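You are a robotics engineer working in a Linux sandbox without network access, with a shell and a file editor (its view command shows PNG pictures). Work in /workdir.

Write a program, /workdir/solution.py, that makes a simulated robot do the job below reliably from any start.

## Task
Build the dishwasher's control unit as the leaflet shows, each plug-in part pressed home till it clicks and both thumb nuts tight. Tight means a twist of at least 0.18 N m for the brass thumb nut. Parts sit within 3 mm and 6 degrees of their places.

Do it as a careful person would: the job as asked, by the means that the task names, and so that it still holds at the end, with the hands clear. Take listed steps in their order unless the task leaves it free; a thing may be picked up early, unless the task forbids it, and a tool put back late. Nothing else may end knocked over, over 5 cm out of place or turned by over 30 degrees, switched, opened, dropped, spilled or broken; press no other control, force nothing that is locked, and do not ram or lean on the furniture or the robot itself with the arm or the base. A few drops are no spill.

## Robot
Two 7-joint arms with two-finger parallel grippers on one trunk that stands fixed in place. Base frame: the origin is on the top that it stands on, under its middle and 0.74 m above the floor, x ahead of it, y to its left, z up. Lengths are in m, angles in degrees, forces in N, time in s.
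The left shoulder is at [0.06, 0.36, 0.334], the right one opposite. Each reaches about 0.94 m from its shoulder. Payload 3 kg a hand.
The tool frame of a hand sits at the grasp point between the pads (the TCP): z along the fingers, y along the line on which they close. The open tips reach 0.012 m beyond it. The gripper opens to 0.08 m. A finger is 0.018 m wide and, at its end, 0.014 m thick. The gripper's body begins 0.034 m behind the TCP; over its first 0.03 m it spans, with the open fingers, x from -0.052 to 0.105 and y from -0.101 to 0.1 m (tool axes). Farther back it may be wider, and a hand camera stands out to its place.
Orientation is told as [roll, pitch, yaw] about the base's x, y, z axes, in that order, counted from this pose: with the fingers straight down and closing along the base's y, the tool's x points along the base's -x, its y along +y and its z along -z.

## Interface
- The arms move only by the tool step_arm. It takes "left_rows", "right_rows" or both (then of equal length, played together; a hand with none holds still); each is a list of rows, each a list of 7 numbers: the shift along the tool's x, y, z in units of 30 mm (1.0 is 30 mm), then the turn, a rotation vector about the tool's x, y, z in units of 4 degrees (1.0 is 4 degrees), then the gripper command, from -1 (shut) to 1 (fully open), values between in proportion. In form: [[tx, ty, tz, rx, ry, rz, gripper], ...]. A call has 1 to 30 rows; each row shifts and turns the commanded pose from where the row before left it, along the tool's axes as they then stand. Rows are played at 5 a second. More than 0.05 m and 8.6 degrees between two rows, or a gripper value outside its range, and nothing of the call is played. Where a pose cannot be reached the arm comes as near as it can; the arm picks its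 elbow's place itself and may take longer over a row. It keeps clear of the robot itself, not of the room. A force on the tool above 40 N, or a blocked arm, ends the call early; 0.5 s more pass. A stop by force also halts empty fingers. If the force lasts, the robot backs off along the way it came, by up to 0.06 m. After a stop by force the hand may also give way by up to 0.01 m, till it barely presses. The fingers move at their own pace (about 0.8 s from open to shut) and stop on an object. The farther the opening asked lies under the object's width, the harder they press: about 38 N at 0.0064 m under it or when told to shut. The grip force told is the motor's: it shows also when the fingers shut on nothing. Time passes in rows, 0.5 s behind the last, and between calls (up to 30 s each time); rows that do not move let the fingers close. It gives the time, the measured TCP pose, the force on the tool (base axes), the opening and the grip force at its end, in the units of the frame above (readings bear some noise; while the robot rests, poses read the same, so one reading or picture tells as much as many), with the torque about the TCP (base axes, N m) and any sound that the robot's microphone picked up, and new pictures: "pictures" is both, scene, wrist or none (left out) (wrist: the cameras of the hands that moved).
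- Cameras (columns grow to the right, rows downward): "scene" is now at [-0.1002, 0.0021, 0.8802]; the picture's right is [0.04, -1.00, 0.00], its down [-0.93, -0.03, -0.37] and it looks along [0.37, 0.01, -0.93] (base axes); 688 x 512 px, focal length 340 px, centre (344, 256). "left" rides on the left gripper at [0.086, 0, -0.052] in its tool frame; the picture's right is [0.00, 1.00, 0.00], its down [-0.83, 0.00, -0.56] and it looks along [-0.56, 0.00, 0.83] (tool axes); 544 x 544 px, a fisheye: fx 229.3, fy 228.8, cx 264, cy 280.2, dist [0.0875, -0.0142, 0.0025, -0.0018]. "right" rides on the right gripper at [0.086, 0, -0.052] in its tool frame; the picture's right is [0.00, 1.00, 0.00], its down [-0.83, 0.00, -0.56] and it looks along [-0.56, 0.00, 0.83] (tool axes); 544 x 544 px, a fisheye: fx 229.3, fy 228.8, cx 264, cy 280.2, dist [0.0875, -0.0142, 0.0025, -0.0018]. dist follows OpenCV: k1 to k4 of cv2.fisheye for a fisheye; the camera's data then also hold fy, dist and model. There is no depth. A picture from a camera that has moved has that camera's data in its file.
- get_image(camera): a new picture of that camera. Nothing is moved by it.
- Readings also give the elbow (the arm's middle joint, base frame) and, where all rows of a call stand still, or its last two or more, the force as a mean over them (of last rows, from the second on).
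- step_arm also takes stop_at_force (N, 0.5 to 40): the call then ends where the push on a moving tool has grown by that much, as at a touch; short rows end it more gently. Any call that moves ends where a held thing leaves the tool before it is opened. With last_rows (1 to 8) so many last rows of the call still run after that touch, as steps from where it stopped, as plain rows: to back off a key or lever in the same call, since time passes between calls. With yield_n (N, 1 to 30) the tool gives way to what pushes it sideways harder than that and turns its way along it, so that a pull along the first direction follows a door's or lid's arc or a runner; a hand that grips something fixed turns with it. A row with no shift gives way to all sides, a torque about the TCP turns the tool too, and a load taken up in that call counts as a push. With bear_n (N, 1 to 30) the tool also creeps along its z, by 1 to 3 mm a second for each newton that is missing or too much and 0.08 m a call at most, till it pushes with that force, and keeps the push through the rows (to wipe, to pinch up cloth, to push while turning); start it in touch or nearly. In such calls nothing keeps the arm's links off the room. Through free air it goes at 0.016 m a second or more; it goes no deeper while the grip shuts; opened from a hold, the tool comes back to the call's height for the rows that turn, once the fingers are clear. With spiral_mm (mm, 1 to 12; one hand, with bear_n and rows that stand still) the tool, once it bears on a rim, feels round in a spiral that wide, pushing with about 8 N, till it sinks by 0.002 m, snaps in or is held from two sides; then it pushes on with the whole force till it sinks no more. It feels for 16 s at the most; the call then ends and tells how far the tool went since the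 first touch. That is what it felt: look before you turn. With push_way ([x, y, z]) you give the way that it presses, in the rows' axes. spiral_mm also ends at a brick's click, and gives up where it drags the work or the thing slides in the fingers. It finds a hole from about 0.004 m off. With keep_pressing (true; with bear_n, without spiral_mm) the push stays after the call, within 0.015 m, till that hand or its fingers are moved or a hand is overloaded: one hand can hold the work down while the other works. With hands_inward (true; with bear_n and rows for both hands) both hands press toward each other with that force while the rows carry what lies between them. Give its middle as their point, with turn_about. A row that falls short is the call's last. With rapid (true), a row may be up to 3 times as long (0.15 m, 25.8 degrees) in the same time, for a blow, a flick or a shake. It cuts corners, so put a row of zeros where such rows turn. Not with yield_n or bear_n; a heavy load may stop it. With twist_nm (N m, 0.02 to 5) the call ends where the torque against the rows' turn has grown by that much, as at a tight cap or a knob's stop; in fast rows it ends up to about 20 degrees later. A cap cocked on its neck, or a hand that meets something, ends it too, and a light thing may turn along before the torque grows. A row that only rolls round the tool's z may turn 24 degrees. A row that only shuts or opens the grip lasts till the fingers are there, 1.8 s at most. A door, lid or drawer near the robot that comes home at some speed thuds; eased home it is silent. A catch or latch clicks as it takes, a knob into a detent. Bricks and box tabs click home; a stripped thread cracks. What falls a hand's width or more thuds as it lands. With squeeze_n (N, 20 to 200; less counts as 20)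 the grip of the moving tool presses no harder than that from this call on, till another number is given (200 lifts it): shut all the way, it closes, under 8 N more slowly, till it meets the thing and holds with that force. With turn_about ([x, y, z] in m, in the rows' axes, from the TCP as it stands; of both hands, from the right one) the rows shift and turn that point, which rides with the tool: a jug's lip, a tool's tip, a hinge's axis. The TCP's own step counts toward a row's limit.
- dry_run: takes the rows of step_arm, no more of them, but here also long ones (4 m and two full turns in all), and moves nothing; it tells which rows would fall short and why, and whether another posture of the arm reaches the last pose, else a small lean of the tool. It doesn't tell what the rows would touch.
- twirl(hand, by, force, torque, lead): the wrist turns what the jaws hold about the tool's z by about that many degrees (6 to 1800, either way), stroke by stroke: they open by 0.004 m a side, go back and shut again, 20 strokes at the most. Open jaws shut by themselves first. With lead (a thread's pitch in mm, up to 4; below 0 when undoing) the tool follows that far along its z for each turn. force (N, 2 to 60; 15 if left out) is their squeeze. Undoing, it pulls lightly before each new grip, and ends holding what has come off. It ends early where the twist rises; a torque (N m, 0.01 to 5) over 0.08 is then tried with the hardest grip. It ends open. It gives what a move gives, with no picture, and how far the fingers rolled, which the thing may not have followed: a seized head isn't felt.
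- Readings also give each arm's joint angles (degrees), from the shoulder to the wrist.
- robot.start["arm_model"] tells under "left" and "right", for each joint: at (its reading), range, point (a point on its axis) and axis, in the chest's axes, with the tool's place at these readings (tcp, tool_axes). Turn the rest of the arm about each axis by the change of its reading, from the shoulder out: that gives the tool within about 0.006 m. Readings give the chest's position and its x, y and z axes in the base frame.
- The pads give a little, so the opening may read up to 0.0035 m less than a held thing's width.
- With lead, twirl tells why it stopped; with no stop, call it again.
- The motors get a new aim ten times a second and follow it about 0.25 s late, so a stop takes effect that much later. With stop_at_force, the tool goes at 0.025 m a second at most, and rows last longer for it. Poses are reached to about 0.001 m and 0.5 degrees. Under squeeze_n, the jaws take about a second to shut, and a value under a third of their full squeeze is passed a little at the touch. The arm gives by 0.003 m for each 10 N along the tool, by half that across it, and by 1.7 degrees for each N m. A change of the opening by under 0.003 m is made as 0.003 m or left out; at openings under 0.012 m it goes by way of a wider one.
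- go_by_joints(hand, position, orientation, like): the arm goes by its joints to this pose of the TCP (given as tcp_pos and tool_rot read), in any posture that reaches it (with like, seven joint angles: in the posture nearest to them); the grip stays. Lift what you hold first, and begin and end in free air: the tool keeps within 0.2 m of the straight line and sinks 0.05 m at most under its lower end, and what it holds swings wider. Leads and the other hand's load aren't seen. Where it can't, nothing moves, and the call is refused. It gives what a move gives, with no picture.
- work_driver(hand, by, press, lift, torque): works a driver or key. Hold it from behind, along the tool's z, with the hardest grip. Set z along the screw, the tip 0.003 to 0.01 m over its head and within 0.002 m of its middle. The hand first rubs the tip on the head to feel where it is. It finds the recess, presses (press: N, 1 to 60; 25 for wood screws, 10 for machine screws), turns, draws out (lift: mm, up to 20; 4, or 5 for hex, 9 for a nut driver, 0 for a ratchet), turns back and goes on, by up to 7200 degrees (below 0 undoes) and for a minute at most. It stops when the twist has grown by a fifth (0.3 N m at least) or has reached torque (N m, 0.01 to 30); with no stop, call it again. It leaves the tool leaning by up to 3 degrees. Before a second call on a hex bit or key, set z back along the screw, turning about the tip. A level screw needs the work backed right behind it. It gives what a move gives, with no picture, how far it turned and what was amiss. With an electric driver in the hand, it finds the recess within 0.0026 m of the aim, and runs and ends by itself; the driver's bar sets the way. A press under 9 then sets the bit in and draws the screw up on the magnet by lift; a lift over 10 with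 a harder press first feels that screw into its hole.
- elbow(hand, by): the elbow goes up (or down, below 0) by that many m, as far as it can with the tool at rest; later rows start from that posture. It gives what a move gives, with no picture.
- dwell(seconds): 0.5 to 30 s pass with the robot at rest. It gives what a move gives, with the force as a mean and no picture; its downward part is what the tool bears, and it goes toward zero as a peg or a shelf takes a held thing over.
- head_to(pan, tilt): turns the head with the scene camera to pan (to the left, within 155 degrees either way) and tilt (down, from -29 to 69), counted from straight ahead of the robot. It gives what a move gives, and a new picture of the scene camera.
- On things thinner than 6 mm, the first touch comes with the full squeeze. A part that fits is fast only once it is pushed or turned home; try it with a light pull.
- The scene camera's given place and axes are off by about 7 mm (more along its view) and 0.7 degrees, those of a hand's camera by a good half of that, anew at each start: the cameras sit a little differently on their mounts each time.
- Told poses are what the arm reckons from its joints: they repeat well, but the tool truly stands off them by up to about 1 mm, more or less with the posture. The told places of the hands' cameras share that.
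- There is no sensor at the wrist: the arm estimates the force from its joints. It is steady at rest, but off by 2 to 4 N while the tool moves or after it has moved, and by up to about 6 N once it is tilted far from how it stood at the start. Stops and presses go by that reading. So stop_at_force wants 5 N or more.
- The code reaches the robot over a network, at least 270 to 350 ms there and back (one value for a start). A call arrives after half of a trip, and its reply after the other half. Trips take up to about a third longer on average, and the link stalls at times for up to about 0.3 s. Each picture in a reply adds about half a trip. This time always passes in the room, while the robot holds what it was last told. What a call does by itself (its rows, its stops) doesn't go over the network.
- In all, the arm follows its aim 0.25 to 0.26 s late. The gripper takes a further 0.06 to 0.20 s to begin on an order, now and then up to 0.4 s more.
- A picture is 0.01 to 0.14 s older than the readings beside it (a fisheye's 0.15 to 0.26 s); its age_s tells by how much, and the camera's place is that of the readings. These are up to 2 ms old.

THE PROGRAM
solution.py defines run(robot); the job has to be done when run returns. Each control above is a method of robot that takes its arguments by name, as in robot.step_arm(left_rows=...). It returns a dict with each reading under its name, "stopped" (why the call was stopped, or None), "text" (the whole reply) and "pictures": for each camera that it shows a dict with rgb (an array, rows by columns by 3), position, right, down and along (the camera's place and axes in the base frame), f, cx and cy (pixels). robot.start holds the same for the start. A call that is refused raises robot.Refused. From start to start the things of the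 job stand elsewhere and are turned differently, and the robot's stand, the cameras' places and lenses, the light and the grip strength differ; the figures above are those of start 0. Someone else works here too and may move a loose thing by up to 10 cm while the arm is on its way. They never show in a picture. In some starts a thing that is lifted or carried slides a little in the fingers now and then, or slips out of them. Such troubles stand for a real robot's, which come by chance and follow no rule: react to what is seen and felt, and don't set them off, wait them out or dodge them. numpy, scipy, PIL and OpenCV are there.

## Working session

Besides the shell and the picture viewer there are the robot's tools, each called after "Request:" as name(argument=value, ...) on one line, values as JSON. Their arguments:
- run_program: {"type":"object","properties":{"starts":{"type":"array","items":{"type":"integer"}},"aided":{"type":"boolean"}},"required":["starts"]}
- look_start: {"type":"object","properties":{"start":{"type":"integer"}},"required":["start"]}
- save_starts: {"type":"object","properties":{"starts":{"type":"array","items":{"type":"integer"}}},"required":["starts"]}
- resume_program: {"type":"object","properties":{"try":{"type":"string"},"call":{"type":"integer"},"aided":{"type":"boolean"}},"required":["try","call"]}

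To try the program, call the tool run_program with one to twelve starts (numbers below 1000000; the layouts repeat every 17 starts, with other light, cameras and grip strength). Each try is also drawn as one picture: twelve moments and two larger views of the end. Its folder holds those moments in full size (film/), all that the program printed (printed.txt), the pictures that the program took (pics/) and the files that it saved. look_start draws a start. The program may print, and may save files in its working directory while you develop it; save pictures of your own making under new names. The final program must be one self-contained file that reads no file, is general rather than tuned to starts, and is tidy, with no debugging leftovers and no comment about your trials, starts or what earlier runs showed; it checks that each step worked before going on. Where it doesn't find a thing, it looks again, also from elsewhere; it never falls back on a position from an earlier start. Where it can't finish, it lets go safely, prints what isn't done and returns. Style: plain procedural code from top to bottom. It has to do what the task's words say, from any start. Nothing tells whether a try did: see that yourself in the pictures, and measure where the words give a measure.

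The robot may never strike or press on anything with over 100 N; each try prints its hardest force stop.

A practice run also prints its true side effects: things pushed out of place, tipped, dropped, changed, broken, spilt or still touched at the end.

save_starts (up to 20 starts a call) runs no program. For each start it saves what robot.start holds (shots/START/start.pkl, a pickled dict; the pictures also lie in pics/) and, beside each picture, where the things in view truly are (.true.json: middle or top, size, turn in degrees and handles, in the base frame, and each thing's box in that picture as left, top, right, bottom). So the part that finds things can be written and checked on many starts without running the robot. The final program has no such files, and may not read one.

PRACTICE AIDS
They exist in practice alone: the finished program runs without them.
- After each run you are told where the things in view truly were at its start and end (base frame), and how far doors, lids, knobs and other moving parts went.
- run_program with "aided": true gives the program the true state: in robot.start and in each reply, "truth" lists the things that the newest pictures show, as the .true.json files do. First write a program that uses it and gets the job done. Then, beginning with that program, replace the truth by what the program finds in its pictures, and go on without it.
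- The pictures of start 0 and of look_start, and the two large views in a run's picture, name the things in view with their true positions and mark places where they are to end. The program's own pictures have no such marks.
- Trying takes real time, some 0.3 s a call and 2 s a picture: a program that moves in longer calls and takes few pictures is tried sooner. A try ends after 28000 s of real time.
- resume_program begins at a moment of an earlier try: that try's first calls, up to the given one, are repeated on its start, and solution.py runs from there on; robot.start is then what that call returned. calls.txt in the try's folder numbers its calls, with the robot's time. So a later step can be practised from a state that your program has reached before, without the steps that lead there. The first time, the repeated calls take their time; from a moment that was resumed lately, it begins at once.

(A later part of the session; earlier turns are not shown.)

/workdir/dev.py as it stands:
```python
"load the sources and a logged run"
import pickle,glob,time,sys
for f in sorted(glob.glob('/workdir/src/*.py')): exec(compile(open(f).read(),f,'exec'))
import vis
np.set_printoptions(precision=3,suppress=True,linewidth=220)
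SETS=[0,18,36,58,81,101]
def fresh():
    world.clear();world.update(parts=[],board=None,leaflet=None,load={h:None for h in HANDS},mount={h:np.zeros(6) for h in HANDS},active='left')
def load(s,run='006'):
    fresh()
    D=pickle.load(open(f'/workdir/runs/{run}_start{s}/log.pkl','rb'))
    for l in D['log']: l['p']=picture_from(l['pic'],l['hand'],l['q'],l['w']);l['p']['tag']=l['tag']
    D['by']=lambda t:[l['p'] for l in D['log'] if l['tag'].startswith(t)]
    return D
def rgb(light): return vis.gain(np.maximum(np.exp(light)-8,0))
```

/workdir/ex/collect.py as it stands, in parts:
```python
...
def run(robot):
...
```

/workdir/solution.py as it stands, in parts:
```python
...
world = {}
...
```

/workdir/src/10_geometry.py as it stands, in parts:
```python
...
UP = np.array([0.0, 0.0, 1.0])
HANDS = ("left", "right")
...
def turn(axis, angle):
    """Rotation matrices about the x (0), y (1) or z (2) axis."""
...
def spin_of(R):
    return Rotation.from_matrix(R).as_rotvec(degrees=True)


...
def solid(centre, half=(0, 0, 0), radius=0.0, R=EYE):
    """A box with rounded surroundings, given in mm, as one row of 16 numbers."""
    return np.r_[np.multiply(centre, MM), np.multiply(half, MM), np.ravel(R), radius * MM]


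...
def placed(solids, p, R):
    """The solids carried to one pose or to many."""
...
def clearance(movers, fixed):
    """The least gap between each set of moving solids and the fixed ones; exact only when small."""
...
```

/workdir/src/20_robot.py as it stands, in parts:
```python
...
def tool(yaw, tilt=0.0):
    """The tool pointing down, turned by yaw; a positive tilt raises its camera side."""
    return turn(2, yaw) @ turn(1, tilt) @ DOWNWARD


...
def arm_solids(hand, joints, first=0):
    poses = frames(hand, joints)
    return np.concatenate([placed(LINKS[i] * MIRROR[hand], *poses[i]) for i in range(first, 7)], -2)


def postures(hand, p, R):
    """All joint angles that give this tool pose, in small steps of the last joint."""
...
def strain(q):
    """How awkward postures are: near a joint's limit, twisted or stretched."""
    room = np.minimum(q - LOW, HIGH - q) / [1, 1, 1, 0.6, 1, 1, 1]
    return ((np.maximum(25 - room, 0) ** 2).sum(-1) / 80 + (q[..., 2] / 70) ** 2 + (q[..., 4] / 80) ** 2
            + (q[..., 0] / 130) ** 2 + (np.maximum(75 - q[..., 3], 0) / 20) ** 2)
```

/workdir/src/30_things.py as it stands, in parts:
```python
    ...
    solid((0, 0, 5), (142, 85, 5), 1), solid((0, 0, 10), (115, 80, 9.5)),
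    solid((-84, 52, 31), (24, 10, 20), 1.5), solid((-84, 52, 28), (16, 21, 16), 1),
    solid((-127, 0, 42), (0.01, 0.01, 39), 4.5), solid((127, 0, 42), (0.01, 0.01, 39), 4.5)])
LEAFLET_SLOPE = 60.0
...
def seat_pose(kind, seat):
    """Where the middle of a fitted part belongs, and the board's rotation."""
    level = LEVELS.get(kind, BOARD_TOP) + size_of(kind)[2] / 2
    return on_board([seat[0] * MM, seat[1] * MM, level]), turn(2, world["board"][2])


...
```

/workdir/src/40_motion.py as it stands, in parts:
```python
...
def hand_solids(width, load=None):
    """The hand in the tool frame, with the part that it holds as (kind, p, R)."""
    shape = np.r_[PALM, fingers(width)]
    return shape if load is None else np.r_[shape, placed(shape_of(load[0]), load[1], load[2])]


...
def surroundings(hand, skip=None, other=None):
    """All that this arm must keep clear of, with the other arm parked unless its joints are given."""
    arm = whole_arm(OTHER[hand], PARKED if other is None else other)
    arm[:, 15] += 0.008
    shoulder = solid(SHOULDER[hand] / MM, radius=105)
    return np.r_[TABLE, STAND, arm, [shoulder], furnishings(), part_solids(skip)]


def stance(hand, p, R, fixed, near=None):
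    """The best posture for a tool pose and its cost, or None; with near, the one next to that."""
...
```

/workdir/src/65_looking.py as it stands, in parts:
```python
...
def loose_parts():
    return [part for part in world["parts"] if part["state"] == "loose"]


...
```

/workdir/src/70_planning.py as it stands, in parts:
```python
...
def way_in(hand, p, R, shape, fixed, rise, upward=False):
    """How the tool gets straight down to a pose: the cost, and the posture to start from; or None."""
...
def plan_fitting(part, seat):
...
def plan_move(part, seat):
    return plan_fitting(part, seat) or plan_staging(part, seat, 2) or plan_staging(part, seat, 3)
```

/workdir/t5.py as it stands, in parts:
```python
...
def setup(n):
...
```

View /workdir/start0/pics/000_scene.png

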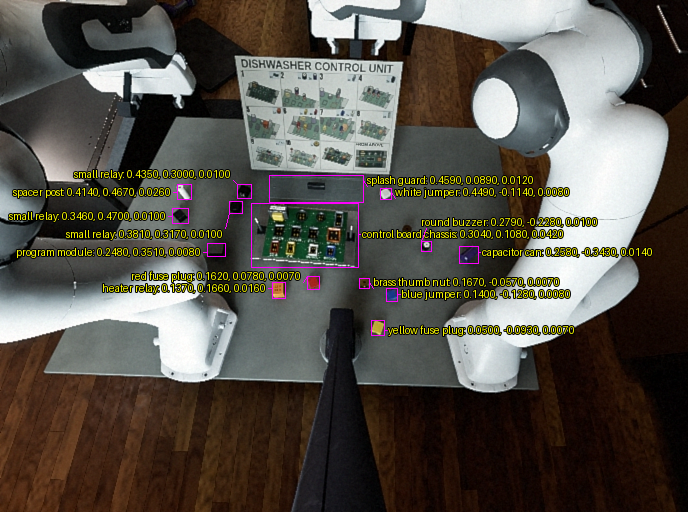

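```bash
cd /workdir && ls ex runs shots/0/pics; cat vis.py dev_draw.py; cat ex/collect.py; python3 -c "
import json,glob
for p in glob.glob('shots/0/pics/*scene.true.json'):
    for t in json.load(open(p))['things']: print(t)
"
```

```text
ex:
base.py
collect.py
e1.py
e2.py
e3.py
kin.py
survey0.py

runs:
002_start16
003_start0
004_start0
005_start0
005_start8
006_start0
006_start101
006_start18
006_start36
006_start58
006_start81

shots/0/pics:
000_left.json
000_left.png
000_left.true.json
000_right.json
000_right.png
000_right.true.json
000_scene.json
000_scene.png
000_scene.true.json
import numpy as np, cv2, pickle
from PIL import Image
def proj(p,X):
    X=np.asarray(X,float)-p['position']
    x,y,z=X@p['right'],X@p['down'],X@p['along']
    r=np.hypot(x,y)+1e-12;t=np.arctan2(r,z);k=p['dist'];t2=t*t
    d=t*(1+t2*(k[0]+t2*(k[1]+t2*(k[2]+t2*k[3]))))/r
    return np.stack([p['cx']+p['f']*x*d,p['cy']+p['fy']*y*d],-1)
def plane(p,o,u,v,W,H,s):
    a,b=np.meshgrid((np.arange(W)-W/2)*s,(np.arange(H)-H/2)*s)
    X=np.array(o)+a[...,None]*np.array(u)+b[...,None]*np.array(v)
    m=proj(p,X).astype(np.float32)
    return cv2.remap(p['rgb'],m[...,0],m[...,1],cv2.INTER_CUBIC)
def gain(im,q=99.5,g=0.8):
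    return (np.clip(im/np.percentile(im,q),0,1)**g*255).astype(np.uint8)
def save(im,n='v/a.png'): Image.fromarray(im).save(n)
def pin(p,c,size=0.07,N=300,up=(0,0,1)):
    c=np.array(c,float);d=c-p['position'];d/=np.linalg.norm(d)
    u=np.cross(d,up);
    if np.linalg.norm(u)<0.1: u=-p['right']
    u/=np.linalg.norm(u);v=np.cross(d,u)
    return plane(p,c,u,v,N,N,size/N)
def grid(ims,n):
    ims=list(ims)
    while len(ims)%n: ims.append(np.zeros_like(ims[0]))
    return np.vstack([np.hstack(ims[i:i+n]) for i in range(0,len(ims),n)])
def label(im,t):
    im=np.ascontiguousarray(im);cv2.putText(im,str(t),(3,14),cv2.FONT_HERSHEY_SIMPLEX,0.45,(255,255,0),1);return im
def ticks(im,s,step=5,big=10,x0=0,y0=0):
    "s mm per px; grid labels in mm about the centre (x right, y up)"
    im=np.ascontiguousarray(im);H,Wd=im.shape[:2];ov=im.copy()
    for k in range(-1000,1001,step):
        x=int(round(Wd/2+(k-x0)/s));y=int(round(H/2-(k-y0)/s))
        if k%big==0:
            cv2.line(ov,(x,0),(x,H),(255,255,0),1);cv2.line(ov,(0,y),(Wd,y),(255,255,0),1)
            cv2.putText(im,str(k),(x+1,10),0,0.35,(255,0,0),1);cv2.putText(im,str(k),(0,y-1),0,0.35,(255,0,0),1)
    return cv2.addWeighted(im,0.8,ov,0.2,0)
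from vis import *
def pj(p,X):
    if 'dist' in p: return proj(p,X)
    X=np.asarray(X)-p['position'];return np.stack([p['cx']+p['f']*(X@p['right'])/(X@p['along']),p['cy']+p['f']*(X@p['down'])/(X@p['along'])],-1)
def draw(im,p,solids,s=1,col=(255,255,0)):
    for b in solids:
        c,h,R,r=b[:3],b[3:6],b[6:15].reshape(3,3),b[15]
        if (c-p['position'])@p['along']<0.02: continue
        if h.max()==0:
            d=c-p['position'];d/=np.linalg.norm(d);u=np.cross(d,[0.1,0.2,1]);u/=np.linalg.norm(u);v=np.cross(d,u);t=np.linspace(0,6.283,30)[:,None]
            Ls=[c+r*(np.cos(t)*u+np.sin(t)*v)]
        else:
            Ls=[]
            for a in range(3):
                for i in(-1,1):
                    for j in(-1,1):
                        X=np.zeros((9,3));X[:,a]=np.linspace(-1,1,9);X[:,(a+1)%3]=i;X[:,(a+2)%3]=j;Ls.append(c+(X*(h+r))@R.T)
        for X in Ls:
            if ((X-p['position'])@p['along']).min()<0.005: continue
            cv2.polylines(im,[(((pj(p,X)+.5)*s-.5)*16).astype(np.int32)],False,col,1,cv2.LINE_AA,4)
    return im
def big(p,s=2): return np.ascontiguousarray(gain(cv2.resize(p['rgb'],None,fx=s,fy=s,interpolation=cv2.INTER_CUBIC)))
import pickle
NAMES={'round buzzer':'buzzer','capacitor can':'capacitor','program module':'program module','small relay':'small relay','heater relay':'heater relay','yellow fuse plug':'yellow fuse','red fuse plug':'red fuse','blue jumper':'blue jumper','white jumper':'white jumper','spacer post':'spacer','splash guard':'guard','brass thumb nut':'thumb nut'}
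SURVEY=((0.52,0.42,0,80),(0.56,0.14,0,75),(0.36,0.02,-90,85),(0.3,0.25,-45,88),(0.13,0.08,-110,85),(-0.02,0.14,-110,80),(0.27,0.47,60,85))
def run(robot):
    world.update(robot=robot,told=dict(robot.start),parts=[],board=None,leaflet=None,load={h:None for h in HANDS},grip={h:1.0 for h in HANDS},active='left')
    world['aim']={h:tcp(h) for h in HANDS}
    LOG=[];T=[]
    def take(t):
        for x in (t['things'] if isinstance(t,dict) else t or []):
            if not any(y['name']==x['name'] and norm(np.subtract(x['centre'],y['centre']))<0.01 for y in T): T.append(x)
    def snap(h,tag):
        r=robot.get_image(camera=h);take(r.get('truth'))
        LOG.append(dict(tag=tag,hand=h,pic=r['pictures'][h],q={k:joints(k) for k in HANDS},t=world['told']['time_s'],w=opening(h)))
    take(robot.start.get('truth'))
    try:
        for h in HANDS:
            p,R=tcp(h);glide(h,np.r_[p[:2],max(p[2],0.33)])
        for h in HANDS:
            s=1 if h=='left' else -1
            world['active']=h
            for x,y,yaw,dip in SURVEY:
                v=viewpoint(np.array([x,s*y,0]),(0.40,0.43,0.46),(dip,dip-10),s*(yaw+np.array([0,-15,15,-30,30])),(h,))
                if v and travel(*v[0]): snap(h,'survey')
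                else: print('fail',h,x,y,len(v))
        for x in T:
            c=np.array(x['centre'])
            if 'board' in x['name']: world['board']=np.r_[c[:2],x['yaw']]
            elif 'leaflet' in x['name']:
                yaw=(x['yaw']+90-heading(c)+90)%180-90+heading(c)
                world['leaflet']=np.r_[(c-turn(2,yaw)@[0.095,0,0])[:2],yaw]
            elif x['name'] in NAMES:
                k=NAMES[x['name']]
                world['parts'].append(dict(kind=k,p=c,R=turn(2,x['yaw'])@turn(1,x['tilt']),margin=4,state='loose',x=x))
        if world['leaflet'] is None:
            g=[x for x in T if 'guard' in x['name']][0];print('no leaflet')
            world['leaflet']=np.r_[(g['centre']+turn(2,g['yaw']+90)@[0.055,0,0])[:2],g['yaw']+90]
        b=on_board([0,0,BOARD_TOP])
        for h in ('right','left'):
            s=1 if h=='left' else -1
            world['active']=h
            for d,dip,yaw in ((0.26,85,-45),(0.19,62,-130),(0.19,62,-45),(0.19,62,40),(0.2,88,0)):
                v=viewpoint(b,(d,d+0.03,d+0.06),(dip,dip+10 if dip<80 else dip-10),s*(yaw+np.array([0,-15,15,-30,30])),(h,))
                if v and travel(*v[0]): snap(h,'board')
                else: print('fail',h,d,yaw,len(v))
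        for n,part in sorted(enumerate(world['parts']),key=lambda e:-e[1]['p'][1]):
            x=part['x'];c=part['p']
            if x['tilt']>45: V=[((0.16,0.2,0.25),(45,55,35,65),x['yaw']+e+np.array([0,-20,20,-40,40])) for e in (0,180)]
            else: V=[((0.16,0.2,0.25,0.3),(60,75,45),np.arange(0,360,30))]
            for a in V:
                v=viewpoint(c,*a)
                o=next((o for o in v[:6] if travel(*o)),None)
                if o: snap(o[0],'part %d'%n);world['active']=o[0]
                else: print('fail',part['kind'],len(v))
    finally:
        pickle.dump(dict(log=LOG,truth=T,parts=world['parts'],board=world['board'],leaflet=world['leaflet']),open('log.pkl','wb'))
    print(world['told']['time_s'],len(world['parts']))
{'name': 'control board chassis', 'centre': [0.304, 0.108, 0.042], 'size': [0.284, 0.17, 0.084], 'yaw': -93.0, 'tilt': 0, 'foot_top_z': [0.0, 0.084], 'box': [251, 203, 358, 267]}
{'name': 'spacer post', 'centre': [0.233, 0.462, 0.026], 'size': [0.018, 0.017, 0.052], 'yaw': -50.0, 'tilt': 0, 'foot_top_z': [0.0, 0.052]}
{'name': 'spacer post', 'centre': [0.414, 0.467, 0.026], 'size': [0.018, 0.017, 0.052], 'yaw': 55.0, 'tilt': 0, 'foot_top_z': [0.0, 0.052], 'box': [177, 184, 191, 199]}
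{'name': 'splash guard', 'centre': [0.459, 0.089, 0.012], 'size': [0.28, 0.08, 0.024], 'yaw': -90.0, 'tilt': 0, 'foot_top_z': [0.0, 0.024], 'box': [269, 175, 363, 202]}
{'name': 'small relay', 'centre': [0.346, 0.47, 0.01], 'size': [0.02, 0.028, 0.027], 'yaw': -43.0, 'tilt': 90, 'foot_top_z': [0.0, 0.02], 'box': [172, 208, 188, 223]}
{'name': 'small relay', 'centre': [0.435, 0.3, 0.01], 'size': [0.02, 0.028, 0.027], 'yaw': -18.0, 'tilt': 90, 'foot_top_z': [0.0, 0.02], 'box': [237, 184, 251, 198]}
{'name': 'small relay', 'centre': [0.381, 0.317, 0.01], 'size': [0.02, 0.028, 0.027], 'yaw': -95.0, 'tilt': 90, 'foot_top_z': [0.0, 0.02], 'box': [229, 201, 242, 213]}
{'name': 'heater relay', 'centre': [0.137, 0.166, 0.016], 'size': [0.028, 0.032, 0.031], 'yaw': -84.0, 'tilt': 0, 'foot_top_z': [0.0, 0.031], 'box': [272, 282, 285, 298]}
{'name': 'red fuse plug', 'centre': [0.162, 0.078, 0.007], 'size': [0.013, 0.028, 0.025], 'yaw': 114.0, 'tilt': 90, 'foot_top_z': [0.0, 0.013], 'box': [307, 276, 319, 289]}
{'name': 'yellow fuse plug', 'centre': [0.05, -0.093, 0.007], 'size': [0.013, 0.028, 0.025], 'yaw': -110.0, 'tilt': 90, 'foot_top_z': [0.0, 0.013], 'box': [371, 320, 384, 335]}
{'name': 'white jumper', 'centre': [0.449, -0.114, 0.008], 'size': [0.015, 0.023, 0.031], 'yaw': 35.0, 'tilt': 90, 'foot_top_z': [0.0, 0.015], 'box': [380, 188, 391, 199]}
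{'name': 'blue jumper', 'centre': [0.14, -0.128, 0.008], 'size': [0.015, 0.023, 0.031], 'yaw': 18.0, 'tilt': 90, 'foot_top_z': [0.0, 0.015], 'box': [386, 288, 397, 301]}
{'name': 'program module', 'centre': [0.248, 0.351, 0.008], 'size': [0.016, 0.042, 0.032], 'yaw': -178.0, 'tilt': 90, 'foot_top_z': [0.0, 0.016], 'box': [207, 243, 225, 256]}
{'name': 'capacitor can', 'centre': [0.258, -0.343, 0.014], 'size': [0.028, 0.028, 0.044], 'yaw': 131.0, 'tilt': 90, 'foot_top_z': [0.0, 0.028], 'box': [459, 246, 478, 263]}
{'name': 'round buzzer', 'centre': [0.279, -0.228, 0.01], 'size': [0.022, 0.022, 0.02], 'yaw': 9.0, 'tilt': 0, 'foot_top_z': [0.0, 0.02], 'box': [421, 241, 431, 251]}
{'name': 'brass thumb nut', 'centre': [0.167, -0.057, 0.007], 'size': [0.026, 0.025, 0.013], 'yaw': -56.0, 'tilt': 0, 'foot_top_z': [0.0, 0.013], 'box': [359, 278, 369, 288]}
```

```bash
cd /workdir && python3 - <<'E'
import re
s=open('src/30_things.py').read()
s=s.replace("""    solid((-84, 52, 31), (24, 10, 20), 1.5), solid((-84, 52, 28), (16, 21, 16), 1),
    solid((-127, 0, 42), (0.01, 0.01, 39), 4.5), solid((127, 0, 42), (0.01, 0.01, 39), 4.5)])""",
"""    solid((-82, 52, 31), (24, 10, 20), 1), solid((-82, 52, 30.5), (10.5, 17, 9.5), 4.5),
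    solid((-127, 0, 42), (0.01, 0.01, 39), 3.5), solid((127, 0, 42), (0.01, 0.01, 39), 3.5)])""")
open('src/30_things.py','w').write(s)
E
cat > t6.py <<'E'
exec(open('t5.py').read().split("if __name__")[0])
import cProfile,pstats
setup(0)
for k,seat in (('small relay',(-76,0)),('small relay',(-28,0)),('spacer',(-127,0)),('spacer',(127,0))):
  for pt in [p for p in loose_parts() if p['kind']==k]:
    if k!='spacer': pt['R']=turn(2,20);pt['p'][2]=.013
    t=time.time();pl=plan_fitting(pt,seat);print(k,seat,pt['p'],round(time.time()-t,1),pl and (pl['hand'],round(pl['cost'],2),pl['width'],pl['load'][1]*1000,spin_of(pl['load'][2])))
pt=[p for p in loose_parts() if p['kind']=='yellow fuse'][0]
cProfile.run("pl=plan_move(pt,(-36,-50))",'/tmp/prof');pstats.Stats('/tmp/prof').sort_stats('cumtime').print_stats(18)
E
python3 t6.py 2>&1 | cut -c1-150
```

```text
small relay (-76, 0) [0.346 0.47  0.013] 0.3 None
small relay (-76, 0) [0.435 0.3   0.013] 0.3 None
small relay (-76, 0) [0.381 0.317 0.013] 0.3 None
small relay (-28, 0) [0.346 0.47  0.013] 1.0 ('left', np.float64(2.94), np.float64(0.0274), array([-2.807,  0.   , 13.205]), array([ -0., 168.,   0.])
small relay (-28, 0) [0.435 0.3   0.013] 0.8 ('right', np.float64(1.01), np.float64(0.0274), array([ 0.,  0., 12.]), array([  0., 180.,   0.]))
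small relay (-28, 0) [0.381 0.317 0.013] 0.8 ('right', np.float64(0.97), np.float64(0.0274), array([ 0.,  0., 12.]), array([  0., 180.,   0.]))
spacer (-127, 0) [0.233 0.462 0.026] 0.4 None
spacer (-127, 0) [0.414 0.467 0.026] 0.4 None
spacer (127, 0) [0.233 0.462 0.026] 0.3 None
spacer (127, 0) [0.414 0.467 0.026] 0.4 ('left', np.float64(0.4), np.float64(0.0176), array([ 0.,  0., 21.]), array([  0., 180.,   0.]))
Wed Dec 30 18:17:10 2026    /tmp/prof

         6445771 function calls (6445722 primitive calls) in 29.673 seconds

   Ordered by: cumulative time
   List reduced from 151 to 18 due to restriction <18>

   ncalls  tottime  percall  cumtime  percall filename:lineno(function)
        1    0.000    0.000   29.673   29.673 {built-in method builtins.exec}
        1    0.000    0.000   29.673   29.673 <string>:1(<module>)
        1    0.005    0.005   29.673   29.673 /workdir/src/70_planning.py:179(plan_move)
     16/2    0.002    0.000   29.668   14.834 /workdir/src/70_planning.py:158(plan_staging)
       36    0.116    0.003   29.562    0.821 /workdir/src/70_planning.py:69(transfers)
    55/20    0.002    0.000   26.397    1.320 {built-in method builtins.sorted}
     3126    0.001    0.000   26.396    0.008 /workdir/src/70_planning.py:167(<genexpr>)
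     6100    0.124    0.000   18.123    0.003 /workdir/src/70_planning.py:54(way_in)
    21036    1.269    0.000   16.289    0.001 /workdir/src/10_geometry.py:104(clearance)
    13125    0.250    0.000   14.814    0.001 /workdir/src/40_motion.py:45(stance)
      332    0.163    0.000   10.047    0.030 /workdir/src/70_planning.py:47(crowding)
    21400    3.260    0.000    7.908    0.000 /workdir/src/10_geometry.py:85(distances)
    13125    3.646    0.000    7.727    0.001 /workdir/src/20_robot.py:71(postures)
     8061    3.082    0.000    4.969    0.001 /workdir/src/10_geometry.py:90(separation)
        2    0.001    0.001    3.169    1.584 /workdir/src/70_planning.py:132(plan_fitting)
   104990    0.737    0.000    3.133    0.000 /workdir/src/10_geometry.py:43(norm)
   171767    3.018    0.000    3.018    0.000 {built-in method numpy._core._multiarray_umath.c_einsum}
```

```bash
cd /workdir && cat > t6.py <<'E'
exec(open('t5.py').read().split("if __name__")[0])
setup(0)
fixed=surroundings('left')
print(world['board'])
for k,seat,w,z,yaw in (('small relay',(-76,0),.0274,.012,0),('small relay',(-76,0),.0274,.012,180),('spacer',(-127,0),.0176,.021,0),('spacer',(-127,0),.0176,.021,180)):
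    p,R=seat_pose(k,seat);S=placed(hand_solids(w+.004),p+z*UP,R@tool(yaw))
    G=np.array([[clearance(a[None,None],b[None])[0] for b in fixed] for a in S])
    print(k,yaw,[(i,j,fixed[j,:3].round(2),round(G[i,j]*1000,1)) for i,j in zip(*np.nonzero(G<.004))])
E
python3 t6.py 2>&1 | cut -c1-700
```

```text
[  0.304   0.108 -93.   ]
small relay 0 [(np.int64(9), np.int64(53), array([0.36, 0.19, 0.03]), np.float64(-0.1)), (np.int64(10), np.int64(52), array([0.36, 0.19, 0.03]), np.float64(2.2)), (np.int64(10), np.int64(53), array([0.36, 0.19, 0.03]), np.float64(-1.2))]
small relay 180 [(np.int64(3), np.int64(54), array([0.31, 0.23, 0.04]), np.float64(-3.5)), (np.int64(6), np.int64(53), array([0.36, 0.19, 0.03]), np.float64(-0.1)), (np.int64(7), np.int64(52), array([0.36, 0.19, 0.03]), np.float64(2.2)), (np.int64(7), np.int64(53), array([0.36, 0.19, 0.03]), np.float64(-1.2))]
spacer 0 []
spacer 180 []
```

```bash
cd /workdir && cat > t6.py <<'E'
exec(open('t5.py').read().split("if __name__")[0])
setup(0)
for h in HANDS:
  fixed=surroundings(h)
  for nm,p in (('seat',seat_pose('spacer',(-127,0))[0]+.021*UP),('pick',np.array([.233,.462,.047])),('pick',np.array([.414,.467,.047]))):
    print(h,nm,p,end=': ')
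    for yaw in range(0,360,30):
        R=tool(yaw);Q=postures(h,p,R);s=stance(h,p,R,fixed);w=way_in(h,p,R,hand_solids(.022),fixed,.094,True)
        print(len(Q),s and round(s[1],1),w and round(w[0],1),end=' | ')
    print()
E
python3 t6.py 2>&1 | cut -c1-700
```

```text
left seat [0.311 0.235 0.059]: 95 4.9 None | 121 4.9 None | 103 4.9 None | 121 4.9 None | 121 4.9 None | 99 4.9 None | 109 4.9 None | 110 5.1 None | 101 5.1 None | 114 5.1 None | 114 4.9 None | 84 4.9 None | 
left pick [0.233 0.462 0.047]: 100 3.8 None | 76 3.9 None | 70 3.9 None | 100 3.8 None | 104 3.8 None | 104 3.8 None | 104 3.8 None | 104 3.8 None | 100 3.8 None | 70 3.8 None | 76 3.8 None | 100 3.8 None | 
left pick [0.414 0.467 0.047]: 119 0.0 None | 128 0.0 None | 132 0.0 0.1 | 114 0.0 None | 97 0.0 None | 112 0.8 None | 102 0.1 None | 110 0.0 None | 132 0.0 0.1 | 128 0.0 None | 108 0.0 None | 131 0.0 0.1 | 
right seat [0.311 0.235 0.059]: 61 0.2 0.2 | 61 0.2 0.2 | 61 0.2 0.2 | 61 0.2 0.2 | 61 0.2 0.2 | 61 0.2 0.2 | 61 0.2 0.2 | 61 0.2 0.2 | 55 0.2 0.2 | 31 0.4 0.4 | 34 3.5 2.6 | 42 0.3 0.2 | 
right pick [0.233 0.462 0.047]: 0 None None | 0 None None | 0 None None | 0 None None | 0 None None | 0 None None | 0 None None | 0 None None | 0 None None | 0 None None | 0 None None | 0 None None | 
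right pick [0.414 0.467 0.047]: 0 None None | 0 None None | 0 None None | 0 None None | 0 None None | 0 None None | 0 None None | 0 None None | 0 None None | 0 None None | 0 None None | 0 None None | 
```

```bash
cd /workdir && cat > t6.py <<'E'
exec(open('t5.py').read().split("if __name__")[0])
setup(0)
h='left'
fixed=surroundings(h)
for nm,p in (('seat',seat_pose('spacer',(-127,0))[0]+.021*UP),('pick',np.array([.233,.462,.047]))):
    R=tool(0)
    s=stance(h,p,R,fixed);print(s)
    for dz in (0,.03,.06,.094):
        Q=postures(h,p+dz*UP,R);c=strain(Q);i=np.argsort(c)[:40:8];print(dz,len(Q));print(np.c_[Q[i],c[i],clearance(arm_solids(h,Q[i],2),fixed)])
E
python3 t6.py 2>&1 | cut -c1-700
```

```text
(array([  -1.722,   20.33 ,   38.358,  148.963,  139.229,  -19.279, -106.   ]), np.float64(4.920080754212513))
0 95
[[-72.215  30.156  74.581 167.279 -82.924  29.209  82.      4.898   0.005]
 [ -7.15   21.557  45.044 150.394 131.957 -20.465 -98.      5.08    0.05 ]
 [-84.091  65.379  76.857 167.279 -97.076  63.134  82.      5.477   0.005]
 [-14.522  24.055  53.615 152.425 122.417 -22.875 -88.      5.706   0.049]
 [-57.013 -26.09  106.709 167.509  80.459  25.285 -28.      6.042   0.049]]
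0.03 68
[[ -39.331  -54.505   93.44   169.149   85.685   54.588  -26.       6.597    0.035]
 [ -18.876   18.844   55.565  149.474  140.518  -24.77  -108.       7.28     0.064]
 [ -12.309   16.814   47.449  148.273  147.694  -23.499 -116.       7.824    0.064]
 [  66.307   17.055  -48.589  148.422 -146.739  -23.644 -192.       8.714    0.064]
 [ -91.533   88.442   80.968  169.417  -98.598   86.816   78.       9.728   -0.006]]
0.06 29
[[ -31.849   16.313   67.575  148.635  147.53   -28.924 -116.      10.775    0.064]
 [  79.211   13.789  -60.289  147.763 -153.661  -27.811 -184.      12.395    0.064]
 [  72.819   11.933  -52.47   147.144 -158.903  -27.1   -178.      14.333    0.064]
 [-107.181  -11.933  127.53   147.144 -158.903  -27.1   -178.      17.456    0.064]]
0.094 4
[[-34.016 -83.242  82.076 169.93   81.023  84.726 -24.      7.685   0.003]]
(array([ -22.376,   12.112,  -23.28 ,  163.362, -138.963,   -7.256,   94.   ]), np.float64(3.8182967855373726))
0 100
[[ -22.376   12.112  -23.28   163.362 -138.963   -7.256   94.       3.818    0.046]
 [ -38.107   12.34    21.498  162.575  142.706   -7.427 -160.       3.978    0.046]
 [ -39.425   11.6     26.154  164.956  132.06    -6.856 -146.       4.188    0.046]
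 [ -21.457   11.097  -27.849  166.305 -126.688   -6.438   78.       4.546    0.032]
 [ -39.305   10.653   28.62   167.346  122.752   -6.043 -134.       5.032    0.046]]
0.03 94
[[  22.308   10.592  -66.923  164.312 -139.276  -15.022   96.       5.621    0.04 ]
 [ -78.306    9.605   60.302  163.236  144.771  -14.551 -164.       5.956    0.04 ]
 [ -86.676   11.444   71.295  165.173  135.21   -15.471 -152.       6.359    0.04 ]
 [ -90.265   12.65    76.008  166.279  130.265  -16.17  -146.       6.987    0.04 ]
 [  95.933  -10.758 -112.14   164.485  138.438  -15.106 -156.       7.782    0.04 ]]
0.06 84
[[  62.997  -13.503  -80.524  164.221  142.615  -22.292 -162.       8.399    0.038]
 [  62.857  -10.832  -82.256  163.091  148.997  -21.195 -170.       9.09     0.038]
 [-124.078  -13.846   80.347  164.368 -141.843  -22.449  100.       9.533    0.038]
 [-124.512  -16.997   79.15   165.698 -135.245  -24.065   92.       9.838    0.038]
 [-116.726   15.769  100.47   165.187  137.709  -23.4   -156.      10.123    0.038]]
0.094 18
[[  39.297  -16.166  -58.654  162.904  150.53   -28.903 -172.      11.986    0.041]
 [-142.22    15.354  122.33   162.662  152.099  -28.563 -174.      15.891    0.041]
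 [  82.006   14.941 -122.882  162.54  -152.917  -28.396  114.      20.19     0.041]]
```

```bash
cd /workdir && ls runs/005_start0 runs/006_start0 | head -30; head -5 runs/006_start0/calls.txt | cut -c1-300; grep -ril sound runs/00[345]* --include=*.txt; grep -rih -m3 -E "sound|heard|stopped" runs/00[345]*/*.txt | cut -c1-400 | head; cat ex/base.py | head -40
```

```text
runs/005_start0:
calls.txt
film
film.png
log.pkl
pics
printed.txt
solution.py

runs/006_start0:
calls.txt
film
film.png
log.pkl
pics
printed.txt
solution.py
1 0.9 s step_arm
2 2.2 s step_arm
3 5.3 s go_by_joints
4 8.2 s go_by_joints
5 9.9 s go_by_joints
dict_keys(['stopped', 'text', 'time_s', 'left_tcp_pos', 'left_tool_rot', 'left_force', 'left_wrist_torque', 'left_grip_width', 'left_grip_force', 'left_joint angles', 'left_elbow', 'right_tcp_pos', 'right_tool_rot', 'right_force', 'right_wrist_torque', 'right_grip_width', 'right_grip_force', 'right_joint angles', 'right_elbow', 'chest position', 'chest axes', 'head pan, tilt', 'truth', 'pictures',
dict_keys(['stopped', 'text', 'time_s', 'left_tcp_pos', 'left_tool_rot', 'left_force', 'left_wrist_torque', 'left_grip_width', 'left_grip_force', 'left_joint angles', 'left_elbow', 'right_tcp_pos', 'right_tool_rot', 'right_force', 'right_wrist_torque', 'right_grip_width', 'right_grip_force', 'right_joint angles', 'right_elbow', "right joints allow a turn about the tool's z of", 'chest position', '
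dict_keys(['stopped', 'text', 'taken', 'truth', 'pictures'])
{'stopped': None, 'text': "right hand would fall short: row 2 (row 2: the arm would meet the robot's body; short by 0.59 m and 0.0 degrees; another posture of the arm reaches the last pose)", 'right hand would fall short': "row 2 (row 2: the arm would meet the robot's body; short by 0.59 m and 0.0 degrees; another posture of the arm reaches the last pose)", 'pictures': {}}
{'stopped': None, 'text': "right hand would fall short: row 3 (row 3: the arm would meet the robot's body; short by 0.0 m and 19.0 degrees; another posture of the arm reaches the last pose)", 'right hand would fall short': "row 3 (row 3: the arm would meet the robot's body; short by 0.0 m and 19.0 degrees; another posture of the arm reaches the last pose)", 'pictures': {}}
{'stopped': None, 'text': 'every row is in reach', 'every row is in reach': '', 'pictures': {}}
ri dict_keys(['stopped', 'text', 'time_s', 'left_tcp_pos', 'left_tool_rot', 'left_force', 'left_wrist_torque', 'left_grip_width', 'left_grip_force', 'left_joint angles', 'left_elbow', 'right_tcp_pos', 'right_tool_rot', 'right_force', 'right_wrist_torque', 'right_grip_width', 'right_grip_force', 'right_joint angles', 'right_elbow', 'chest position', 'chest axes', 'head pan, tilt', 'truth', 'picture
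right dict_keys(['stopped', 'text', 'time_s', 'left_tcp_pos', 'left_tool_rot', 'left_force', 'left_wrist_torque', 'left_grip_width', 'left_grip_force', 'left_joint angles', 'left_elbow', 'right_tcp_pos', 'right_tool_rot', 'right_force', 'right_wrist_torque', 'right_grip_width', 'right_grip_force', 'right_joint angles', 'right_elbow', 'chest position', 'chest axes', 'head pan, tilt', 'truth', 'pict
import numpy as np, cv2, pickle, time
from scipy.spatial.transform import Rotation as Rot
np.set_printoptions(precision=4,suppress=True,linewidth=200)
R0=np.diag([-1.,1.,-1.])
S={}
LOG=[]
def rot_of(rpy): return Rot.from_euler('xyz',rpy,degrees=True).as_matrix()@R0
def rpy_of(R): return Rot.from_matrix(R@R0).as_euler('xyz',degrees=True)
def ori(yaw,tilt=0.,roll=0.):
    "tilt>0: camera side goes up (fingers lean toward the camera side)"
    return Rot.from_euler('z',yaw,degrees=True).as_matrix()@Rot.from_euler('y',tilt,degrees=True).as_matrix()@Rot.from_euler('x',roll,degrees=True).as_matrix()@R0
def take(r):
    for k,v in r.items():
        if k!='pictures': S[k]=v
    return r
def pose(h): return np.array(S[h+'_tcp_pos']),rot_of(S[h+'_tool_rot'])
G={'left':1.,'right':1.}
def rows_to(p0,Ra,p1,Rb,g,step=0.03,turn=7.):
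    rv=Rot.from_matrix(Ra.T@Rb).as_rotvec()
    n=int(max(1,np.ceil(np.linalg.norm(p1-p0)/step),np.ceil(np.degrees(np.linalg.norm(rv))/turn)))
    rows=[];R=Ra
    for i in range(n):
        rows.append([*(R.T@(p1-p0)/n/0.03),*(np.degrees(rv)/n/4),g])
        R=R@Rot.from_rotvec(rv/n).as_matrix()
    return [[float(x) for x in r] for r in rows]
def move(robot,h,p,R=None,g=None,step=0.04,turn=8.,still=1,**kw):
    p0,Ra=pose(h)
    if R is None: R=Ra
    if g is not None: G[h]=g
    rows=rows_to(p0,Ra,np.array(p,float),R,G[h],step,turn)+[[0,0,0,0,0,0,G[h]]]*still
    for i in range(0,len(rows),30):
        r=take(robot.step_arm(**{h+'_rows':rows[i:i+30]},**kw))
        if r['stopped']: print('STOPPED',r['stopped']);break
    q,Q=pose(h)
    print(h,'t',S['time_s'],'to',np.array(p),'err mm',(q-p)*1e3,'deg',np.degrees(Rot.from_matrix(R.T@Q).as_rotvec()).round(2),'J',S[h+'_joint angles'],'F',S[h+'_force'],'w',S[h+'_grip_width'])
    return r
def snap(robot,h,tag=''):
    r=take(robot.get_image(camera=h))
    LOG.append(dict(tag=tag,hand=h,pic=r['pictures'][h],S=dict(S),truth=r.get('truth')))
    return r['pictures'][h]
```

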